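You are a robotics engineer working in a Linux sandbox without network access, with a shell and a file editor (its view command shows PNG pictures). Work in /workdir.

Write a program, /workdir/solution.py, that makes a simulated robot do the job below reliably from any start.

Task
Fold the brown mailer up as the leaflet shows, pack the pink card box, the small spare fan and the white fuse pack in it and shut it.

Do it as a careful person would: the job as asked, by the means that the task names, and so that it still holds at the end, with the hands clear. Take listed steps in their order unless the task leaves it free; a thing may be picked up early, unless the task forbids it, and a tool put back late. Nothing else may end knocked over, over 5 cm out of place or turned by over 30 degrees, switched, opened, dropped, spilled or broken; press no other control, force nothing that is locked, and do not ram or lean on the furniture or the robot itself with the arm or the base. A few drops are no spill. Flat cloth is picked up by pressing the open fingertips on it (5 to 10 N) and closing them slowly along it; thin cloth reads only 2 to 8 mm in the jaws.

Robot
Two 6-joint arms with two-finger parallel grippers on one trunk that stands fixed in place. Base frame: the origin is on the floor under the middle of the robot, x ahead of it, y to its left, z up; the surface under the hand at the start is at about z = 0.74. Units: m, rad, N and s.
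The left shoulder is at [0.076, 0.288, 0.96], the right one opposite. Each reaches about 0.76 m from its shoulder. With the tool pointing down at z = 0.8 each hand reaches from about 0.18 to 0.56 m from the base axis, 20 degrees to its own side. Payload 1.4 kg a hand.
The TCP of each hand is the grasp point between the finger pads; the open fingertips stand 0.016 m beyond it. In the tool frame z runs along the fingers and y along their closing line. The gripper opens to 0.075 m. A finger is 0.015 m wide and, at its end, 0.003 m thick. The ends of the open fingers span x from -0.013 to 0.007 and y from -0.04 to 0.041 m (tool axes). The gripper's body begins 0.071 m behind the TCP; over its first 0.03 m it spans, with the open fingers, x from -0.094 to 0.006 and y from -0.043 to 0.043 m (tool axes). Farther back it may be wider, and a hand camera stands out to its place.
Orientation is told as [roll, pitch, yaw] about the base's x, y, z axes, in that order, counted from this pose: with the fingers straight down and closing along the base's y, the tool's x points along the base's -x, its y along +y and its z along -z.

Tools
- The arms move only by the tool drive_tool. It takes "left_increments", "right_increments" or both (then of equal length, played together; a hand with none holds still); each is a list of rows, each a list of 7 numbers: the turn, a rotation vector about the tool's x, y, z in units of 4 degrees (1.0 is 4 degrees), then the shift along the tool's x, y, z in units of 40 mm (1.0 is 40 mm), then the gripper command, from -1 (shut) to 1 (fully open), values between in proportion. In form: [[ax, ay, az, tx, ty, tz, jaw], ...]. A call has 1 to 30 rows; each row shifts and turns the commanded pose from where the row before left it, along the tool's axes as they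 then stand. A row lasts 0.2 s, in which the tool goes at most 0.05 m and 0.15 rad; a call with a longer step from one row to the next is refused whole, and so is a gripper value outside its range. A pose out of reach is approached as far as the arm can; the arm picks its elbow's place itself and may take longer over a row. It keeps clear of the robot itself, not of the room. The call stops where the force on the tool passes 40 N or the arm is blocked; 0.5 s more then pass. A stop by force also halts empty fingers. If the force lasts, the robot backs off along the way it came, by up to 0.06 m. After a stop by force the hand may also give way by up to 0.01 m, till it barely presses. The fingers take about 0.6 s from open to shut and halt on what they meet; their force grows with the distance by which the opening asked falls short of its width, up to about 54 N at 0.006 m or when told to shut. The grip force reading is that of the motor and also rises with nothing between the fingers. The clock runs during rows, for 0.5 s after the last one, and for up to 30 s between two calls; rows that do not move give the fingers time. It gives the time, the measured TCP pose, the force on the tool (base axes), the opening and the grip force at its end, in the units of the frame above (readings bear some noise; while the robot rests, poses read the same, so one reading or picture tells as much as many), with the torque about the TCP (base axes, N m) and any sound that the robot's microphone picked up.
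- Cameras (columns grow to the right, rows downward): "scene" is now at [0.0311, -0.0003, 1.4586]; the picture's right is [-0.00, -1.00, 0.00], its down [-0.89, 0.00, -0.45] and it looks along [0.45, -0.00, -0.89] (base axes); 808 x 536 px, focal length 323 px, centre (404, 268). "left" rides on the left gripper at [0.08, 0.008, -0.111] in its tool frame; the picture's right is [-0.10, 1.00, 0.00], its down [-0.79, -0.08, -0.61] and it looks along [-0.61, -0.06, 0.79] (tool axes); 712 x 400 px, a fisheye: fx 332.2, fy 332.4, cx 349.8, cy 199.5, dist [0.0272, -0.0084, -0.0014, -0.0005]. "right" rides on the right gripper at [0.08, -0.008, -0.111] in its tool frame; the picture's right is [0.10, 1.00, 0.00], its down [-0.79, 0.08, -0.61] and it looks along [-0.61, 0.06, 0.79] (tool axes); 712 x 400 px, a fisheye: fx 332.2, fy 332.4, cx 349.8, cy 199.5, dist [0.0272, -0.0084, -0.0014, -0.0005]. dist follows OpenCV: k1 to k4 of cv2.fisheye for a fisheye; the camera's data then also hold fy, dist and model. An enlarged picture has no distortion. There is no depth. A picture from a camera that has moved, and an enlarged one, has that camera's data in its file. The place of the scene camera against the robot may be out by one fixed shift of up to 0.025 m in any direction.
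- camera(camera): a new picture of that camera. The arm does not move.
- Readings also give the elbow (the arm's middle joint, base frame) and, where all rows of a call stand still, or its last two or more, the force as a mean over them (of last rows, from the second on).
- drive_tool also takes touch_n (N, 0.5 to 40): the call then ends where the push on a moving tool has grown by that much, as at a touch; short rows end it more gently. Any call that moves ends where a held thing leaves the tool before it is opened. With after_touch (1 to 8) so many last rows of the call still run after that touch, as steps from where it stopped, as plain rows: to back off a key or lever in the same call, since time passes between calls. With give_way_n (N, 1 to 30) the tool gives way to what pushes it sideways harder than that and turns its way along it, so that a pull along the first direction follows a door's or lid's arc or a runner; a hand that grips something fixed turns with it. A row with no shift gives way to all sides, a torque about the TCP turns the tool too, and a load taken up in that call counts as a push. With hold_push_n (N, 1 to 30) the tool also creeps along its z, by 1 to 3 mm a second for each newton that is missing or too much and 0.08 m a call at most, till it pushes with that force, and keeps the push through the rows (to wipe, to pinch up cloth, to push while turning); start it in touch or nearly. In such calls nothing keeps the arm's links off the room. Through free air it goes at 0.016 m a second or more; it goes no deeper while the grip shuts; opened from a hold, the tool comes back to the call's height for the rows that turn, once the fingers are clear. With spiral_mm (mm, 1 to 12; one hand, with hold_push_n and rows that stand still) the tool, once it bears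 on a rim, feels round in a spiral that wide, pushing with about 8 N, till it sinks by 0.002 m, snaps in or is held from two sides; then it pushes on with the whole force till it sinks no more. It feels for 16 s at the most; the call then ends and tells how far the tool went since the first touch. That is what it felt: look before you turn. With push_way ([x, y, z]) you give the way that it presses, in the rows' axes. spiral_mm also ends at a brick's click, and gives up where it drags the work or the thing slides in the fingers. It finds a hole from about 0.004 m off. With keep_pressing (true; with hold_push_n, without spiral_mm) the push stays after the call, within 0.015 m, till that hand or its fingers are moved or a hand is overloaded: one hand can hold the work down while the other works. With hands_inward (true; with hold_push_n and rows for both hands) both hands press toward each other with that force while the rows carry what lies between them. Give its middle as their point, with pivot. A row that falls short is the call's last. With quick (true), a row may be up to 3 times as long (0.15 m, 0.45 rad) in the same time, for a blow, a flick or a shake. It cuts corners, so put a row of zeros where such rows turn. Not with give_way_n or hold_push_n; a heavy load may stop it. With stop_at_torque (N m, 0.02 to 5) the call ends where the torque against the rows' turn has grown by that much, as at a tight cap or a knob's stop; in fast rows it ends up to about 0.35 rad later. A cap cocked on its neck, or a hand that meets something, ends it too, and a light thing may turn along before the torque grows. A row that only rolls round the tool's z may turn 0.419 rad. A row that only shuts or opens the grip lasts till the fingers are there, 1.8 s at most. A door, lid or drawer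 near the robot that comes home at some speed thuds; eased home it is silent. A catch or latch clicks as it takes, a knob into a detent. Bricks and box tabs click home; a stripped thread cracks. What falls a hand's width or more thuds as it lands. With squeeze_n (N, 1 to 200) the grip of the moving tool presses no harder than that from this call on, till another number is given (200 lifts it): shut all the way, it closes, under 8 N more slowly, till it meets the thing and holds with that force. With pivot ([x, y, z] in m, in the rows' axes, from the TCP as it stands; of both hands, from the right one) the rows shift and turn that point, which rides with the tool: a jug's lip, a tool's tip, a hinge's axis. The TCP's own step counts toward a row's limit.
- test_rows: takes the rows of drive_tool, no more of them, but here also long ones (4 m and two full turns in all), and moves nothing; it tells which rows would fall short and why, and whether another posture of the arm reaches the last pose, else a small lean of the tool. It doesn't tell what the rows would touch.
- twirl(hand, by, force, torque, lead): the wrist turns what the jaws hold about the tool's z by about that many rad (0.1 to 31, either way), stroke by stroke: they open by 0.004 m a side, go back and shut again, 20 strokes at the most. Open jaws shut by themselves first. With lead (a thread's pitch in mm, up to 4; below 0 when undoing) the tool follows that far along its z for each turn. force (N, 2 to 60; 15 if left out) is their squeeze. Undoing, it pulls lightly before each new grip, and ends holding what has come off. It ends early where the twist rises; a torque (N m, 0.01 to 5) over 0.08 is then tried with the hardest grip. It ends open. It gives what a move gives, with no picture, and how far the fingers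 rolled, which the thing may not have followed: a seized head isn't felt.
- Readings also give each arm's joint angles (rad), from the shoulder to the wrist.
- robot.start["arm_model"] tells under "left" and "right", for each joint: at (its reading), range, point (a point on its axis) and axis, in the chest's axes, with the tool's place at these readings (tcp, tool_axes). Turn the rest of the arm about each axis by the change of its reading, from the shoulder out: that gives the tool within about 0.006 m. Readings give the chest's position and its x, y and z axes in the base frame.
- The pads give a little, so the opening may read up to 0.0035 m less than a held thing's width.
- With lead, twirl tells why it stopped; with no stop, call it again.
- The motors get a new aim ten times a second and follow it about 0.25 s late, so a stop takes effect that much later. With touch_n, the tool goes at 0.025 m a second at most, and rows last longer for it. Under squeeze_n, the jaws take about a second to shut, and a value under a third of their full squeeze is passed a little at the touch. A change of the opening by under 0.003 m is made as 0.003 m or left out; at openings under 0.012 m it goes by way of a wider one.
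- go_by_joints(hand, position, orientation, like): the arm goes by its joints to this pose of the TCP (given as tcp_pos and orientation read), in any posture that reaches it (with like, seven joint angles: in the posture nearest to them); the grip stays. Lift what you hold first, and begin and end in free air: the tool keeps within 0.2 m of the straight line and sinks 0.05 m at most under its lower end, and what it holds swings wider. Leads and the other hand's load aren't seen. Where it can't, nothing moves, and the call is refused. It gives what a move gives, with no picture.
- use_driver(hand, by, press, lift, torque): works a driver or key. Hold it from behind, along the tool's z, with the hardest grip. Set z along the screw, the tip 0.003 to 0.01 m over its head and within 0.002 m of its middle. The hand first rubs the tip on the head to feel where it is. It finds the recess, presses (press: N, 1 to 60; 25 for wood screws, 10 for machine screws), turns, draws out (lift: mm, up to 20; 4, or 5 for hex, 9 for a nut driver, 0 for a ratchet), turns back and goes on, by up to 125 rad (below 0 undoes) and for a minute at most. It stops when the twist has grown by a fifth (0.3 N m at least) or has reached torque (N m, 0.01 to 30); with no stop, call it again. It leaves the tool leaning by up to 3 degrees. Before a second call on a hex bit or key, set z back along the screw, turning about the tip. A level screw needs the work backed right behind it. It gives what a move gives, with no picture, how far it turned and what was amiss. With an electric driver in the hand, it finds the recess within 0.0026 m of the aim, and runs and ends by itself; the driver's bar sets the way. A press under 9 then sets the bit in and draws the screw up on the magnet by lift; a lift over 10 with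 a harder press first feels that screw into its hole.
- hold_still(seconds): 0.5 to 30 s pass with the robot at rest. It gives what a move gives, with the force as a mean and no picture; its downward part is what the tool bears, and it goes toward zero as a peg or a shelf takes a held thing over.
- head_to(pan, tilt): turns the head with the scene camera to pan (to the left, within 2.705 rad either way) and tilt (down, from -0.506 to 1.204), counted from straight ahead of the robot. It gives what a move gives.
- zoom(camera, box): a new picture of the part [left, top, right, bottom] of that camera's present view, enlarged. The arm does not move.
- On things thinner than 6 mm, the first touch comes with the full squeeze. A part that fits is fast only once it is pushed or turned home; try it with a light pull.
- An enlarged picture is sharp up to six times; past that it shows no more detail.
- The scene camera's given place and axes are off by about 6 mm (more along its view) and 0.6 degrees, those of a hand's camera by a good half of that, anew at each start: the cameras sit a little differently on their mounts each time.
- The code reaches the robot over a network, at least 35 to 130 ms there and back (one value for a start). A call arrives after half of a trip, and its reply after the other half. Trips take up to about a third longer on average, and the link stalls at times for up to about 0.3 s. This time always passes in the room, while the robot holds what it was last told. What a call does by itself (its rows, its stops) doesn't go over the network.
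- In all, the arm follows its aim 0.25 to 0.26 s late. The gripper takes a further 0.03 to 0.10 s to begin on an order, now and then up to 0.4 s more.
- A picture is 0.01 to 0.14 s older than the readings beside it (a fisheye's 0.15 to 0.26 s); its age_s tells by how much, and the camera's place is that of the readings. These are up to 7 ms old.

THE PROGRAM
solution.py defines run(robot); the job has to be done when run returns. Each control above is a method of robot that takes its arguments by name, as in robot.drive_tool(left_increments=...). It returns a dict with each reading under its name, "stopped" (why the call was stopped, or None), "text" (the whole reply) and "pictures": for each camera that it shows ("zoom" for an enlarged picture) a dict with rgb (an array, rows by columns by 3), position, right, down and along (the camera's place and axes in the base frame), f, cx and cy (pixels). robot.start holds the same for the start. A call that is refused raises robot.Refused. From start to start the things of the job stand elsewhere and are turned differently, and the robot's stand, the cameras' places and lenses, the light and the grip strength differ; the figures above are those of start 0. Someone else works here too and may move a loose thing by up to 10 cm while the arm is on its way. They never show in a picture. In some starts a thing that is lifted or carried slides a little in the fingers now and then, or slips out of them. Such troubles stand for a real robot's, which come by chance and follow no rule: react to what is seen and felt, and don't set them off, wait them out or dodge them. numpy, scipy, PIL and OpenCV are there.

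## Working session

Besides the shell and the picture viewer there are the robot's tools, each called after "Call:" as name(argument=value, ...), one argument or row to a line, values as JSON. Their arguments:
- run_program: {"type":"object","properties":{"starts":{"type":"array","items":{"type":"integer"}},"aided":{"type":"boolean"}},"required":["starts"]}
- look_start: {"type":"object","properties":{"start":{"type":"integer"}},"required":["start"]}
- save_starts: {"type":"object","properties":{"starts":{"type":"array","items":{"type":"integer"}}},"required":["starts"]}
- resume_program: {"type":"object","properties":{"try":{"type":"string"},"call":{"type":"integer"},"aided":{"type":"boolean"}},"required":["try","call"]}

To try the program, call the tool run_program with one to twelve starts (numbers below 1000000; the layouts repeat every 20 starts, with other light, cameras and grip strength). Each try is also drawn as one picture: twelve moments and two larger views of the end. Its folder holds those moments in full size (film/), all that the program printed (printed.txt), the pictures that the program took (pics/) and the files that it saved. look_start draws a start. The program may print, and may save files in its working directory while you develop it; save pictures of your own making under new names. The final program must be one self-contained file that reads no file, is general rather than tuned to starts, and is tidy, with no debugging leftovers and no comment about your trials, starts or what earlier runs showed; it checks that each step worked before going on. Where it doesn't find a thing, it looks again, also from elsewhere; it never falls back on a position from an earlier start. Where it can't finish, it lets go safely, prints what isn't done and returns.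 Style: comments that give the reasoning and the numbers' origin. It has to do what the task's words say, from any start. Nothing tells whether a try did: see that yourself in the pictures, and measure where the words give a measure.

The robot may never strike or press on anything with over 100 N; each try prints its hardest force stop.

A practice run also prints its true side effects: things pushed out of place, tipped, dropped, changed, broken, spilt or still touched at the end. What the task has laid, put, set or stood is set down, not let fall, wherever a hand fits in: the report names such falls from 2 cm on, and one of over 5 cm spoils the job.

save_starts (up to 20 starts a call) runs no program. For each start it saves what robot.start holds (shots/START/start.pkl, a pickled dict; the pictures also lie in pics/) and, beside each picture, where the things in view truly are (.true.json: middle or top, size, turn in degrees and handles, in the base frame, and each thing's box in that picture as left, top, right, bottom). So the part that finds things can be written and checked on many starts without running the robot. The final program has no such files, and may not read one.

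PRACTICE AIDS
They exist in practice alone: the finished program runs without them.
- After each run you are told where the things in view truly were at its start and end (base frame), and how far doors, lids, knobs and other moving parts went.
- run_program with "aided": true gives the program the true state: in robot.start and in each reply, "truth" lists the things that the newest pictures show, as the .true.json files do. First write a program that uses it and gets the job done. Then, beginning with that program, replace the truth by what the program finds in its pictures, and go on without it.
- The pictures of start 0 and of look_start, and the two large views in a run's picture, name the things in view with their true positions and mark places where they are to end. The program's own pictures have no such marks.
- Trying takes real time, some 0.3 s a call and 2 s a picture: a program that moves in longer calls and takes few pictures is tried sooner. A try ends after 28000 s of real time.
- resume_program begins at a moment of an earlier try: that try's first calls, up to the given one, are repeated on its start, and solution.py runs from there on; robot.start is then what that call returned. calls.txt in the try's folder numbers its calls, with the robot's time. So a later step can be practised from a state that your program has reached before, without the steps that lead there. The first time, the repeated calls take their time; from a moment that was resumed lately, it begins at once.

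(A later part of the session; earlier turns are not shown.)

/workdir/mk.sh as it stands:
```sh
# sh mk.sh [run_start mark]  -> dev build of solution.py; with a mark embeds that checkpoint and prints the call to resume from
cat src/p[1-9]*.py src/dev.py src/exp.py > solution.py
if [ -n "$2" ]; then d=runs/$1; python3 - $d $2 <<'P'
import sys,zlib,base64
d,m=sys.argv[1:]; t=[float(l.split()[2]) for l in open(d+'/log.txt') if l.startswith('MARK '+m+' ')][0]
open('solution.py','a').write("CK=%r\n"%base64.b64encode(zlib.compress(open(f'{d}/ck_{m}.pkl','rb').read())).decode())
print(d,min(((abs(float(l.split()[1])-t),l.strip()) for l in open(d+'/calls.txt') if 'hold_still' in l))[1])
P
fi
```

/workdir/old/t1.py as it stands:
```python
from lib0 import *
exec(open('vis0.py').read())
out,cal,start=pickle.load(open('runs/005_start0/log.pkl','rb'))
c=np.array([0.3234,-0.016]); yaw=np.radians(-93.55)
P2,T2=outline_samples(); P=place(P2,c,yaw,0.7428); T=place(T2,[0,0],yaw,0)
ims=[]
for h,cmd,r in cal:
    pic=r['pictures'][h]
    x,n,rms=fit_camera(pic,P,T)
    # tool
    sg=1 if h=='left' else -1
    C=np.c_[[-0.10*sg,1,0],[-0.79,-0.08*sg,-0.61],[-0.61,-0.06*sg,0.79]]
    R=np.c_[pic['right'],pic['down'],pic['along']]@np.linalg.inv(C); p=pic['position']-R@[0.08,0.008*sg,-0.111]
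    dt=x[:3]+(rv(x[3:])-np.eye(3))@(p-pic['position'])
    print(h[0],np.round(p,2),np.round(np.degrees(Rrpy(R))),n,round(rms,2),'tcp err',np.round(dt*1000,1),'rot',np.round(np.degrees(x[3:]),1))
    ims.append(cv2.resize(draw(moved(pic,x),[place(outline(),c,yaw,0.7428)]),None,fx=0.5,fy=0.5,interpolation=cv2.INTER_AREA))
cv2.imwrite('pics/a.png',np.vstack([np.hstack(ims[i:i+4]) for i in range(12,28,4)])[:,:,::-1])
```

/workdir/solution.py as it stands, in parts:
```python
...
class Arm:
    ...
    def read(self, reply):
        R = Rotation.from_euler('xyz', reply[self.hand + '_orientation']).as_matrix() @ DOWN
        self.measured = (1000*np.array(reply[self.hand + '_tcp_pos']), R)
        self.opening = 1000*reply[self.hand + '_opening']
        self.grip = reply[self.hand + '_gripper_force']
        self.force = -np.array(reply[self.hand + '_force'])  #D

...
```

```bash
cd /workdir && cat src/p8_pack.py src/p9_job.py src/dev.py src/exp.py; cat t1.py t6.py t7.py off.py
```

```text
# ----------------------------------------------------------------------------------------- packing

PACKING = vec(465, -20, -90)  # here both hands reach into the tray
ASIDE = 330  # beyond this |y| a thing is out of the way of the blank and of the hands that fold it


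def item_grip(span, lean, height=0):
    """In a thing's own frame: the lowest corner of the fingertips stays 3 mm over what it lies on."""
    return dict(p=(3 + 6.5*abs(sind(lean)) + height)*UP, R=leaning(span, lean))


class Packer(Folder):
    def arm_spheres(self):
        return np.vstack([arm.spheres() for arm in self.arms.values()])

    def find(self, item):
        item.pose = None
        for view in self.views():
            pose = search_item(view, item, self.arm_spheres())
            if pose is not None:
                item.pose = fit_item(self.close_up(vec(*pose[:2], TABLE), 70) if view is self.scene else view,
                                     item, pose)
                if item.pose is not None:
                    self.found(item)  #D
                    return self.park()
        raise Trouble(f'the {item.name} was not found')

    def contents(self):
        """The area (mm²) that things cover in the tray, as far as the front wall lets the scene camera see it."""
        view = self.close_up(self.box.origin, 90)
        floor = np.stack(np.meshgrid(np.arange(-78., 79), np.arange(-18., 48), CARD + Item.HEIGHT), -1)[:, :, 0]
        return (view.sample(view.card, view.project(self.box.point(floor))) < 0.5).sum()

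    def ease(self, item, hand, span, lean, frame, height, solids=()):
        """How easily a hand holds a thing there and that far above: the least of its joints' play and its room."""
        arm, grip = self.arms[hand], item_grip(span, lean)
        tip, R = frame.point(grip['p']), frame.R @ grip['R']
        spare = min(arm.reach(tip + h*UP, R) for h in (0, height))
        if spare < 0.025:
            return -1
        others = [other.solid() for other in self.items if other is not item and other.pose is not None]
        room = clearance(arm.spheres((tip - 16*R[:, 2], R, 75)), [STAND, *self.table.solids()[2:], *others, *solids])
        return min(spare, 0.4, (room - 4)/40)

    def packing_grasp(self, item, pose, box):
        """The best (ease, hand, span, lean) for taking a thing from this pose into the tray."""
        def ease(hand, span, lean):
            return min(self.ease(item, hand, span, lean, on_table(*pose), 60, walls),
                       self.ease(item, hand, span, lean, box.times(item.place(span, item.u[0])), 85)) - 0.001*abs(lean)

        walls = mailer_solids({**self.mailer, **dict(zip(('x', 'y', 'yaw'), flat_pose(box)))}) if self.angle('back') else []
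        return max((ease(*grasp), *grasp) for grasp in itertools.product(SIDE, item.spans, item.leans))

    def pick(self, item, hand, span, lean):
        """Takes a last look from close by, grips with 10 N, which dents nothing, and lifts by 27 mm.

        Gives the fingertips' place in the thing's frame.
        """
        gap = min(item.width(span)/cosd(wrap(span, 90)) + 30, 75)
        self.travel(hand, on_table(*item.pose), dict(item_grip(span, lean, 55), gap=gap))
        view, _ = self.hand_view(hand)
        pose = fit_item(view, item, item.pose)
        self.found(item, pose)  #D
        if pose is None or np.linalg.norm(pose[:2] - item.pose[:2]) > 12:
            raise Trouble(f'the {item.name} is no longer where it was')
        at = on_table(*pose)
        self.move(at, dict(squeeze_n=10), **{hand: [dict(item_grip(span, lean, 25), step=10), dict(n=2),
                                                    dict(item_grip(span, lean), step=6), dict(gap=-5, n=8)]})
        item.pose, self.carried, tips = None, (item, hand, span, lean), at.local(self.arms[hand].tip())
        self.move(at, **{hand: [dict(item_grip(span, lean, 27), step=7)]})
        self.check_grip()
        return tips

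    def check_grip(self):
        item, hand, span, _ = self.carried
        self.rep('grip ' + item.colour, hand)  #D
        if not -5 < self.arms[hand].opening - item.width(span) < 3:
            raise Trouble(f'the {item.name} is not in the jaws')

    def set_down(self, frame, opening):
        """Lowers what is carried onto the frame's origin, opens the jaws by a little and rises."""
        item, hand, span, lean = self.carried
        self.check_grip()
        self.move(frame, **{hand: [dict(item_grip(span, lean, 4), step=4), dict(item_grip(span, lean, -0.5), step=3),
                                   dict(n=2)]})
        self.check_grip()
        self.carried = None
        self.move(frame, **{hand: [dict(gap=min(item.width(span) + opening, 75), n=5)]})
        self.move(frame, dict(squeeze_n=200), **{hand: [dict(by=40*UP, step=8), dict(by=40*UP, step=14)]})

    def set_aside(self, item):
        """Moves a thing to a bare spot beside the work, from where it can be packed later."""
        hand = 'left' if item.pose[1] > 0 else 'right'
        # A card box far off, with its length across the arm, is gripped askew and turns straight in the jaws.
        spans = (0, 90, 180, 270) if max(item.size) < 60 else np.add.outer(item.spans, (0, 20, -20, 35, -35)).ravel()
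        grasps = sorted(((self.ease(item, hand, span, lean, on_table(*item.pose), 55)
                          - 0.002*lean - 0.005*abs(wrap(span, 90)), span, lean)
                         for span in spans for lean in (0, 15, 28, 38, 48)), reverse=True)
        bare = Table(self.overview()).bare | (np.linalg.norm(MAP[..., :2] - item.pose[:2], axis=2) < item.radius + 15)
        room = CELL*cv2.distanceTransform(bare.astype('u1'), cv2.DIST_L2, 5)
        spots = MAP[::4, ::4][(room[::4, ::4] > item.radius + 12) & (SIDE[hand]*MAP[::4, ::4, 1] > ASIDE + 15)]
        spots = sorted(spots, key=lambda spot: np.linalg.norm(spot[:2] - (410, SIDE[hand]*ASIDE)))
        others = [other.pose[:2] for other in self.items if other is not item and other.pose is not None]
        spots = [spot for spot in spots if all(np.linalg.norm(spot[:2] - other) > 100 for other in others)]
        for (_, span, lean), spot in itertools.product(grasps[:3], spots[:150:3]):
            straight = span - wrap(span, 90)
            pose = vec(*spot[:2], 180 - straight)
            if min(self.ease(item, hand, span, lean, on_table(*item.pose), 55),
                   self.ease(item, hand, straight, lean, on_table(*pose), 80),
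                   self.packing_grasp(item, pose, on_table(*PACKING))[0] - 0.05) > 0:
                break
        else:
            raise Trouble(f'there is no way to move the {item.name} aside')
        say('   aside', item.colour, item.pose, '->', pose, span, lean)  #D
        self.pick(item, hand, span, lean)
        self.carried = (item, hand, straight, lean)
        self.travel(hand, on_table(*pose), item_grip(straight, lean, 27))
        self.set_down(on_table(*pose), 24)
        item.pose = pose
        self.park(hand)

    def clear_the_middle(self):
        self.look()
        for item in self.items:
            self.find(item)
        for item in sorted(self.items, key=lambda item: -abs(item.pose[1])):
            if abs(item.pose[1]) < ASIDE:
                self.set_aside(item)

    def pack(self, item):
        self.look()
        if self.distance_to(PACKING) > 25:
            self.take(self.hold or tray_hold())
            self.carry(PACKING)
        if self.hold:
            self.release(self.hold.hand)
        # An earlier try may have ended with the thing in the tray.
        if not self.has_arrived(item):
            self.put_in(item)
            if not self.has_arrived(item):
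                raise Trouble(f'the {item.name} is not in the mailer')

    def has_arrived(self, item):
        """Whether more of the tray's floor is covered than before; two thirds of a thing are in sight there."""
        covered = self.contents()
        say('   covered', self.covered, covered, 'share', round((covered - self.covered)/np.prod(item.size), 2))  #D
        if covered - self.covered < 0.35*np.prod(item.size):
            return False
        self.covered, item.pose = covered, None
        return True

    def put_in(self, item):
        self.find(item)
        if self.packing_grasp(item, item.pose, self.box)[0] < 0:
            self.set_aside(item)
        _, hand, span, lean = self.packing_grasp(item, item.pose, self.box)
        tips, arm, beside = self.pick(item, hand, span, lean), self.arms[hand], (-SIDE[hand]*165, -30)
        # It is carried low as far as the tray's side, so that it would not fall far if it slipped.
        side = self.box.times(item.place(span, *beside))
        self.travel(hand, side, item_grip(span, lean, 27))
        self.check_grip()
        # The jaws centre it only one way. The other way it may be gripped off its middle, or may have slid.
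        view, _ = self.hand_view(hand)
        pose = fit_item(view, item, flat_pose(side), arm.tip()[2] - TABLE - tips[2])
        along = rz(span)[:, 0]
        say('   in hand', round(tips @ along, 1), pose is not None and (round(on_table(*pose).local(arm.tip()) @ along, 1), round(wrap(pose[2] - flat_pose(side)[2]), 1)), 'z', round(tips[2], 1))  #D
        tips = tips if pose is None else on_table(*pose).local(arm.tip())
        self.confirm()

        def place(*at):
            return self.box.times(item.place(span, *at)).times(Frame(along*(tips @ along), np.eye(3)))

        self.move(WORLD, **{hand: [dict(item_grip(span, lean, height), frame=place(*at), step=step)
                                   for at, height, step in ((beside, 78, 12), ((item.u[0], -10), 78, 14),
                                                            (item.u[:1], 70, 8), (item.u[:1], 5, 7))]})
        self.set_down(place(item.u[1]), 6)
        self.move(self.box, **{hand: [dict(by=(0, -30, 20))]})
        self.park(hand)
        self.look()
        self.found(item)  #D

# ----------------------------------------------------------------------------------------- the job

class Job(Packer):
    def __init__(self, robot):
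        super().__init__(robot)
        self.hold, self.troubles, self.covered = None, [], 0

    def steps(self):
        return [('look round and calibrate the arms', self.calibrate),
                ('move the things out of the way', self.clear_the_middle),
                ('fold the front wall', self.fold_front),
                ('crease the back wall', self.crease_back),
                ('fold the back wall', self.fold_back),
                ('fold the right side', lambda: self.fold_side(1)),
                ('fold the left side', lambda: self.fold_side(-1)),
                *[(f'pack the {item.name}', lambda item=item: self.pack(item)) for item in self.items],
                ('fold the right wing', lambda: self.fold_wing(1)),
                ('fold the left wing', lambda: self.fold_wing(-1)),
                ('bend the tuck', self.crease_tuck),
                ('shut the lid', self.shut_lid)]

    def let_go(self, hand):
        """Sets down what the hand carries, lets go of what it holds and takes it away."""
        arm = self.arms[hand]
        if self.carried and self.carried[1] == hand:
            (_, _, span, lean), self.carried = self.carried, None
            if arm.opening > 20:
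                drop = arm.tip()[2] - TABLE - item_grip(span, lean)['p'][2]
                self.move(WORLD, **{hand: [dict(by=-drop*UP, step=6), dict(gap=min(arm.opening + 8, 75), n=5)]})
        if np.linalg.norm(arm.tip() - self.parked(hand)['p']) > 25:
            self.release(hand, min(arm.opening + 25, 75) if arm.opening > 0.8 else 0)

    def attempt(self, action, *arguments):
        try:
            action(*arguments)
        except (Trouble, self.robot.Refused) as trouble:
            self.troubles.append(trouble)
            self.rep(f'TROUBLE {trouble}', 'left', 'right'); say([f'{f.name}:{f.lineno}' for f in traceback.extract_tb(trouble.__traceback__)])  #D
            return False
        return True

    def do(self, first=0):
        steps = self.steps()
        for i, (name, step) in enumerate(steps):
            if i < first: continue  #D
            say('==', i, name)  #D
            for tries_left in (4, 3, 2, 1, 0):
                if self.attempt(step):
                    break
                if STOP: return  #D
                reason = self.troubles[-1]
                # The hand that holds the mailer goes last.
                for hand in sorted(SIDE, key=lambda hand: bool(self.hold) and self.hold.hand == hand):
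                    self.attempt(self.let_go, hand)
                if not tries_left:
                    print(f'Stopped because {reason}. Not done:', ', '.join(name for name, _ in steps[i:]))
                    return
            self.mark(f's{i + 1}')  #D
            if i + 1 >= LAST: return  #D

import pickle, sys, time, base64, zlib, traceback
np.set_printoptions(precision=1, suppress=True, linewidth=200)
def say(*a):
    with open('log.txt', 'a') as f: print(*a, file=f)
TN = {'front wall': 'front', 'back wall': 'back', 'lid': 'lid', 'tuck flap': 'tuck'}
for _n, _w in (('R', 'right'), ('L', 'left')): TN.update({_w+' front ear': 'front_ear'+_n, _w+' back ear': 'back_ear'+_n, _w+' outer wall': 'outer'+_n, _w+' wall top': 'top'+_n, _w+' inner wall': 'inner'+_n, _w+' lid wing': 'wing'+_n})
TRUE = {}; THINGS = {}; SHOWN = {}; NOW = dict(t=0, pic=0, grip=0)
class Spy:
    def __init__(s, robot): s.r = robot; s.start = dict(robot.start); s.start['pictures'] = {**{h: dict(position=(0, 0, 0), right=(1, 0, 0), down=(0, 1, 0), along=(0, 0, 1)) for h in SIDE}, **(robot.start.get('pictures') or {})}; s.Refused = robot.Refused; s.got(robot.start)
    def got(s, r):
        NOW['t'] = r.get('time', NOW['t'])
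        if 'left_gripper_force' in r: NOW['grip'] = (r['left_gripper_force'], r['right_gripper_force'])
        for t in r.get('truth', []):
            n = t['name'].replace('brown mailer ', ''); THINGS[n] = t
            if n in TN: TRUE[TN[n]] = t['now']
            if n == 'brown mailer': TRUE.update(x=1000*t['centre'][0], y=1000*t['centre'][1], z=1000*t['centre'][2]-741.4, yaw=t['yaw'], tilt=t['tilt'])
        odd = [l for l in r.get('text', '').split('\n') if any(k in l for k in ('heard', 'stopped in', 'out of reach'))]
        if odd: say('   NOTE', *[l[:160] for l in odd])
        return r
    def __getattr__(s, n):
        def call(**k):
            r = s.got(getattr(s.r, n)(**k))
            if r.get('pictures'): NOW['pic'] += 1; pickle.dump((NOW['pic'], NOW['t'], n, k, dict(TRUE), {a: b for a, b in THINGS.items() if a not in TN}), open('truth.pkl', 'ab'))
            return r
        return call
def short(k): return k.replace('front_ear', 'fe').replace('back_ear', 'be')
def _rep(s, tag, *hs, f=0, frame=None):
    fr = frame or (s.box if s.mailer else WORLD); o = f"{NOW['t']:.0f} {tag} "
    for h in hs: a = s.arms[h]; o += f"{h[0]}{np.round(fr.local(a.tip(f))).astype(int).tolist()} g{a.opening:.1f} F{np.round(a.force@fr.R).astype(int).tolist()} ".replace(', ', ',')
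    ch = {k: round(v) for k, v in TRUE.items() if abs(SHOWN.get(k, 0)-v) >= 1.5}; SHOWN.update(ch)
    say(o+' '.join(f'{short(k)}={v}' for k, v in ch.items()))
def _seen(s, wrong, state, sure, found):
    say(f"   seen #{NOW['pic']} wrong{wrong:.0f} n{found.sum()} "+' '.join(f"{short(k)}={state[k]:.0f}({wrap(state[k]-TRUE.get(k, state[k])):+.1f}~{v:.1f})" for k, v in sure.items()))
def _check(s, paths):
    n = max(map(len, paths.values())); g = []
    for k in sorted(set(list(range(0, n, 3))+[n-1])):
        S = {h: s.arms[h].spheres(paths[h][k] if h in paths else None) for h in SIDE}
        g.append((clearance(S['left'], (), S['right']), min(clearance(a, [STAND]) for a in S.values()), min(clearance(a, s.table.solids()[2:]) for a in S.values())))
    g = np.min(g, 0)
    if g.min() < 10: say('   TIGHT hands,stand,leaflet', np.round(g))
def _calibrated(s, sights, fit, usual):
    r = fit.fun[39:].reshape(-1, 6); x = fit.x*usual
    say('CAL cost', round(fit.cost), len(r), 'worst rms', np.sort(np.sqrt((r**2).mean(1)))[-4:], 'blank err', [round(float(wrap(s.mailer[k]-TRUE.get(k, 0))), 1) for k in ('x', 'y', 'yaw')])
def _plain(o):
    if isinstance(o, Frame): return ('Frame', o.origin, o.R)
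    return o
def _mark(s, name):
    s.wait(0.5); say('MARK', name, NOW['t'])
    d = {k: v for k, v in s.__dict__.items() if k not in ('random', 'robot', 'arms', 'items', 'scene', 'carried', 'hold', 'table', 'troubles')}; d['hold'] = s.hold and s.hold.__dict__
    pickle.dump((d, {h: {k: _plain(v) for k, v in a.__dict__.items()} for h, a in s.arms.items()}, [(i.pose, 0) for i in s.items], TRUE, (s.table.edge, s.table.ends, s.table.leaflet[0].corners)), open(f'ck_{name}.pkl', 'wb'))
def _resume(s):
    d, A, poses, T, tab = pickle.loads(zlib.decompress(base64.b64decode(CK))); s.__dict__.update(d); TRUE.update(T)
    for h, a in s.arms.items(): a.__dict__.update({k: Frame(*v[1:]) if isinstance(v, tuple) and isinstance(v[0], str) else v for k, v in A[h].items()})
    for i, p in zip(s.items, poses): i.pose = None if p[1] else p[0]
    if s.hold: h = Hold.__new__(Hold); h.__dict__.update(s.hold); s.hold = h
    s.table = Table.__new__(Table); s.table.edge, s.table.ends = tab[:2]; s.table.leaflet = prism(tab[2][:, :2], TABLE, 1100)
    s.overview()
Body.rep, Body.seen, Body.check, Body.calibrated, Body.mark, Body.resume = _rep, _seen, _check, _calibrated, _mark, _resume
CK = None
def _found(s, item, pose=0):
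    T = THINGS.get(item.name); p = item.pose if isinstance(pose, int) else pose
    if not T: return say('   item', item.colour, p)
    c = 1000*np.array(T['centre'])
    say('   item', item.colour, p, *(('in box', s.box.local(c)) if p is None else ('err', p[:2]-c[:2], round(wrap(p[2]-T['yaw'], 90), 1), 'z', round(c[2]-748, 1))), 'tilt', T['tilt'])
Body.found = _found; STOP = False; LAST = 99
def run(robot):
    job = Job(Spy(robot))
    try: job.do()
    except Exception: say(traceback.format_exc())
from off import *
import off
def go(n):
    c=Dry(n); tab=c.table
    def T(view):
        t=fake_table(tab.edge)
        for p,f in mailer_solids(c.mailer)+[i.solid() for i in c.items if i.pose is not None]:
            t.bare[p.distance(f,(MAP+1.4*UP).reshape(-1,3)).reshape(MAP.shape[:2])<0]=0
        return t
    class TT(Table):
        def __new__(cls,view=None): return T(view) if view is None and busy else object.__new__(cls)
    off.fit_item=lambda v,i,p,l=0:p
    off.Table=lambda v:(setattr(off,'Table',Table),T(v),setattr(off,'Table',fn))[1]; fn=off.Table
    for name,step in c.steps()[1:]:
        t=time.time(); r=c.robot.rows
        try: step()
        except Trouble as e: print(n,name,'TROUBLE',e,traceback.format_exc().split('\n')[3::3]); break
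        print(n,name,round(time.time()-t),round((c.robot.rows-r)*.2),c.show())
    off.Table=Table
for n in map(int,sys.argv[1:]): go(n)
from off import *
import off
off.say=lambda *a:print(*a) if 'window' in a[0] or 'CLOSE' in a[0] else 0
off.fit_item=lambda v,i,p,l=0:p
for s in map(int,sys.argv[2:]):
    k=int(sys.argv[1]); c=from_mark(f'078_start{s}',f's{k}')
    for name,step in c.steps()[k:(3 if k==2 else 99)]:
        r=c.robot.rows
        try: step()
        except Trouble as e: print(s,name,'TROUBLE',e,traceback.format_exc().split('\n')[3::3]); break
        print(s,name,round((c.robot.rows-r)*.2),c.show())
from off import *
for d in sorted(glob.glob('runs/078_start*')+glob.glob('runs/084_start*')) if len(sys.argv)<2 else sorted(glob.glob(f'runs/{sys.argv[1]}_start*')):
    marks={l.split()[1]:float(l.split()[2]) for l in open(d+'/log.txt') if l.startswith('MARK')}
    if 's10' not in marks: continue
    f=open(d+'/truth.pkl','rb'); E=[]
    while 1:
        try: E.append(pickle.load(f))
        except EOFError: break
    o=d[5:]
    for m in ('s10','s13'):
        if m not in marks: continue
        e=[e for e in E if e[1]<=marks[m]][-1]; T=e[4]; b=on_table(T['x'],T['y'],T['yaw']); o+=' |'
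        for n in ('small spare fan','pink card box','white fuse pack'):
            t=e[5][n]; p=b.local(1000*np.array(t['centre'])); o+=f" {p[0]:.0f},{p[1]:.0f},{wrap(t['yaw']-T['yaw'],90):.0f}"
    print(o)
print(e[5]['inside'])
# offline harness: the program with a kinematic stand-in for the robot
import glob,json,subprocess
exec(''.join(open(f).read() for f in sorted(glob.glob('src/p[1-9]*.py'))+['src/dev.py']))
LAY=pickle.load(open('lay.pkl','rb'))
def say(*a): print(*a)
def load(f):
    p={k:np.array(v) if isinstance(v,list) else v for k,v in json.load(open(f[:-4]+'.json')).items()}; p['rgb']=cv2.imread(f)[...,::-1].copy(); return p
def overlay(view,solids,im=None,col=(255,0,0)):
    im=view.rgb.copy() if im is None else im
    for p,f in solids:
        n=len(p.corners)//2
        for C in (p.corners[:n],p.corners[n:])[:1+(p.offsets[-1]>3)]:
            Q=f.point(np.vstack([np.linspace(a,b,5) for a,b in zip(C,np.roll(C,-1,0))]))
            cv2.polylines(im,[np.round(view.project(Q).clip(-2000,2000)*16).astype('i4')],True,col,1,cv2.LINE_AA,4)
    return im
def montage(ims,n=3,s=0.6,name='pics/a.png'):
    W,H=int(808*s),int(536*s); o=[]
    for a in ims:
        k=min(W/a.shape[1],H/a.shape[0]); a=cv2.resize(a,None,fx=k,fy=k,interpolation=cv2.INTER_AREA); z=np.zeros((H,W,3),'u1'); z[:min(H,a.shape[0]),:min(W,a.shape[1])]=a[:H,:W]; o.append(z)
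    while len(o)%n: o.append(o[0]*0)
    cv2.imwrite(name,np.vstack([np.hstack(o[i:i+n]) for i in range(0,len(o),n)])[...,::-1])
def fit_mailer(v,st,sp): return {**st,'lid':90},{},None
class Fake:
    Refused=ZeroDivisionError
    def __init__(s,n): s.start=pickle.load(open(f'shots/{n}/start.pkl','rb')); s.calls=0; s.rows=0
def fake_table(edge,left=475,right=516,leaflet=420):
    t=Table.__new__(Table); t.edge=edge; t.ends=dict(left=left,right=right); t.leaflet=block((edge+leaflet,1200),(-200,200),(TABLE,1100))
    t.bare=((MAP[...,0]>edge)&(MAP[...,0]<edge+leaflet)&(MAP[...,1]<left)&(MAP[...,1]>-right)).astype('u1'); return t
class Dry(Job):
    def __init__(s,n,edge=None):
        Job.__init__(s,Fake(n)); L=LAY[n]; s.mailer=dict(L['blank']); s.table=fake_table(edge or L['edge']); s.quiet=True; s.worst={}; s.tag=''
        for it in s.items: it.pose=vec(*L['items'].get(it.name,(500,-280,10)))
    def drive(s,paths,options=None):
        for h,p in paths.items():
            a=s.arms[h]; a.rows(p); q=a.solve(*a.goal); a.measured=a.sent=forward(h,q-a.joint_error(q)); a.opening=a.gap if a.gap>=0 else s.carried[0].width(s.carried[2]) if s.carried else 9 if s.mailer.get('outerR',0)>80 and h=='right' and not s.mailer.get('wingL') and not s.mailer.get('outerL') else 2; a.lag=a.lag*0
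        s.robot.calls+=1; s.robot.rows+=len(p); s.sounds.append('click'); return dict(text='',stopped=None)
    def wait(s,t): s.robot.rows+=5*t
    def look(s,**k): s.robot.rows+=25; s.doubts=[]
    def find(s,item): pass
    def has_arrived(s,item): return item.pose is None
    def seen(s,*a): pass
    def rep(s,*a,**k):
        s.tag=a[0]
        if not s.quiet: print(a[0])
    def mark(s,n): pass
    def found(s,*a): pass
    def hand_view(s,h): return None,None
    def overview(s): return None
    def check(s,paths):
        n=max(map(len,paths.values()))
        for k in sorted(set(list(range(0,n,3))+[n-1])):
            S={h:s.arms[h].spheres(paths[h][k] if h in paths else None) for h in SIDE}
            v=dict(hands=clearance(S['left'],(),S['right']),stand=min(clearance(a,[STAND]) for a in S.values()),walls=min(clearance(a,s.table.solids()[2:]) for a in S.values()))
            if not paths[list(paths)[0]][k] is None: v.update({'q'+h[0]:100*s.arms[h].spare(*paths[h][k][:2]) for h in paths})
            for a,b in v.items(): s.worst[a]=min(s.worst.get(a,(999,'')),(b,s.tag))
    def show(s): o=' '.join(f'{k}:{v:.0f}@{t}' for k,(v,t) in sorted(s.worst.items(),key=lambda e:e[1][0])[:4]); s.worst={}; return o
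def from_mark(run,mark):
    """A Dry job in the state of a checkpoint."""
    global CK
    d=f'runs/{run}'; c=Dry(int(d.split('start')[1])%20); CK=base64.b64encode(zlib.compress(open(f'{d}/ck_{mark}.pkl','rb').read())); c.resume()
    c.table.bare=fake_table(c.table.edge).bare
    return c
```

```bash
cd /workdir && (timeout 500 python3 t1.py 7 2>&1 | tail -25) & cd /workdir && (timeout 500 python3 t6.py 7 0 3 2>&1 | tail -20); wait
```

```text
0 pack the pink card box 61 qr:24@grip pink walls:48@ stand:56@carried hands:361@grip pink
0 pack the small spare fan 48 ql:16@grip black walls:48@grip black stand:55@grip pink hands:373@grip black
0 pack the white fuse pack 47 qr:23@grip white walls:48@grip black stand:58@grip black hands:403@grip white
0 fold the right wing 66 qr:24@sweep 156 f1.5 ql:31@grip white hands:41@sweep 140 f1.5 walls:54@grip white
0 fold the left wing 77 qr:25@sweep 156 f1.5 ql:30@sweep 156 f1.5 hands:41@sweep 140 f1.5 walls:48@carried
0 bend the tuck 74 qr:17@tuck 124 stand:25@tuck 124 walls:48@carried hands:160@lid preset
0 shut the lid 66 qr:23@lid preset walls:48@lid [ 42 116] [ 0. -0. -0.] stand:59@pressed hands:257@lid [ 60 116] [ 0.  0. -0.]
3 pack the pink card box 62 qr:25@grip pink walls:51@ stand:59@carried hands:361@grip pink
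3 pack the small spare fan 48 ql:14@grip black walls:51@grip black stand:55@grip pink hands:373@grip black
3 pack the white fuse pack 43 qr:25@grip white walls:51@grip black stand:58@grip black hands:403@grip white
3 fold the right wing 66 qr:25@sweep 156 f1.5 ql:30@grip white hands:41@sweep 140 f1.5 walls:57@grip white
3 fold the left wing 77 qr:27@sweep 156 f1.5 ql:29@sweep 156 f1.5 hands:41@sweep 140 f1.5 walls:51@carried
3 bend the tuck 76 qr:9@carried stand:25@tuck 124 walls:51@carried hands:160@lid preset
3 shut the lid 66 qr:24@lid preset walls:51@lid [ 42 116] [-0. -0. -0.] stand:59@pressed hands:257@lid [ 60 116] [-0. -0.  0.]
      r lag [0.  0.  0.6] along -0.0 off [ 0.1  0.  -0.5]
      end lags [-0.   0.   0.6] [0.  0.  0.6] off by 0 5 5
7 fold the front wall 2 162 qr:7@slid ql:26@front top walls:27@slid hands:44@sweep 132 f3.5
   held [ 369.9  -14.9 -106. ]
7 crease the back wall 1 47 qr:26@carried walls:27@base up ql:31@carried stand:57@base up
   held [ 394.9   20.  -131. ]
7 fold the back wall 1 83 ql:18@carried qr:19@carried walls:22@carried stand:56@sweep 153 f1.0
   held [ 464.9   40.  -100. ]
7 fold the right side 2 157 qr:19@carried ql:21@held hands:24@roll 160 walls:25@carried
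   held [459.9 -60.  -81. ]
7 fold the left side 2 179 ql:20@carried qr:28@squeeze 0 hands:31@roll 160 stand:31@back_earL top
   held [464.9 -20.  -90. ]
   in hand 0.1 (np.float64(0.1), np.float64(0.0)) z 5.9
7 pack the pink card box 1 61 qr:27@carried walls:27@carried stand:56@carried hands:329@grip pink
   in hand 0.0 (np.float64(0.0), np.float64(0.0)) z 4.1
7 pack the small spare fan 1 49 ql:13@grip black walls:23@grip pink stand:57@grip pink hands:351@grip black
   in hand 0.1 (np.float64(0.0), np.float64(0.0)) z 4.1
7 pack the white fuse pack 1 47 qr:26@grip white walls:27@grip black stand:58@grip black hands:359@grip white
   held [ 454.9   10.  -108. ]
7 fold the right wing 1 66 walls:26@carried qr:27@sweep 156 f1.5 ql:27@grip white hands:41@sweep 140 f1.5
   held [454.9 -10.  -72. ]
7 fold the left wing 1 76 ql:26@sweep 156 f1.5 walls:27@sweep 156 f1.5 qr:28@sweep 156 f1.5 hands:41@sweep 140 f1.5
   held [ 461.9   -0.1 -136. ]
7 bend the tuck 2 76 qr:18@tuck 124 stand:25@tuck 124 walls:27@carried hands:163@lid preset
7 shut the lid 1 66 qr:26@lid preset walls:27@pressed stand:58@pressed hands:226@lid [ 60 116] [-0. -0.  0.]
```

```bash
cd /workdir && sh mk.sh && python3 -c "import ast;ast.parse(open('solution.py').read())" && rm -rf old/src_085 && cp -r src old/src_085
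```

```text
(no output)
```

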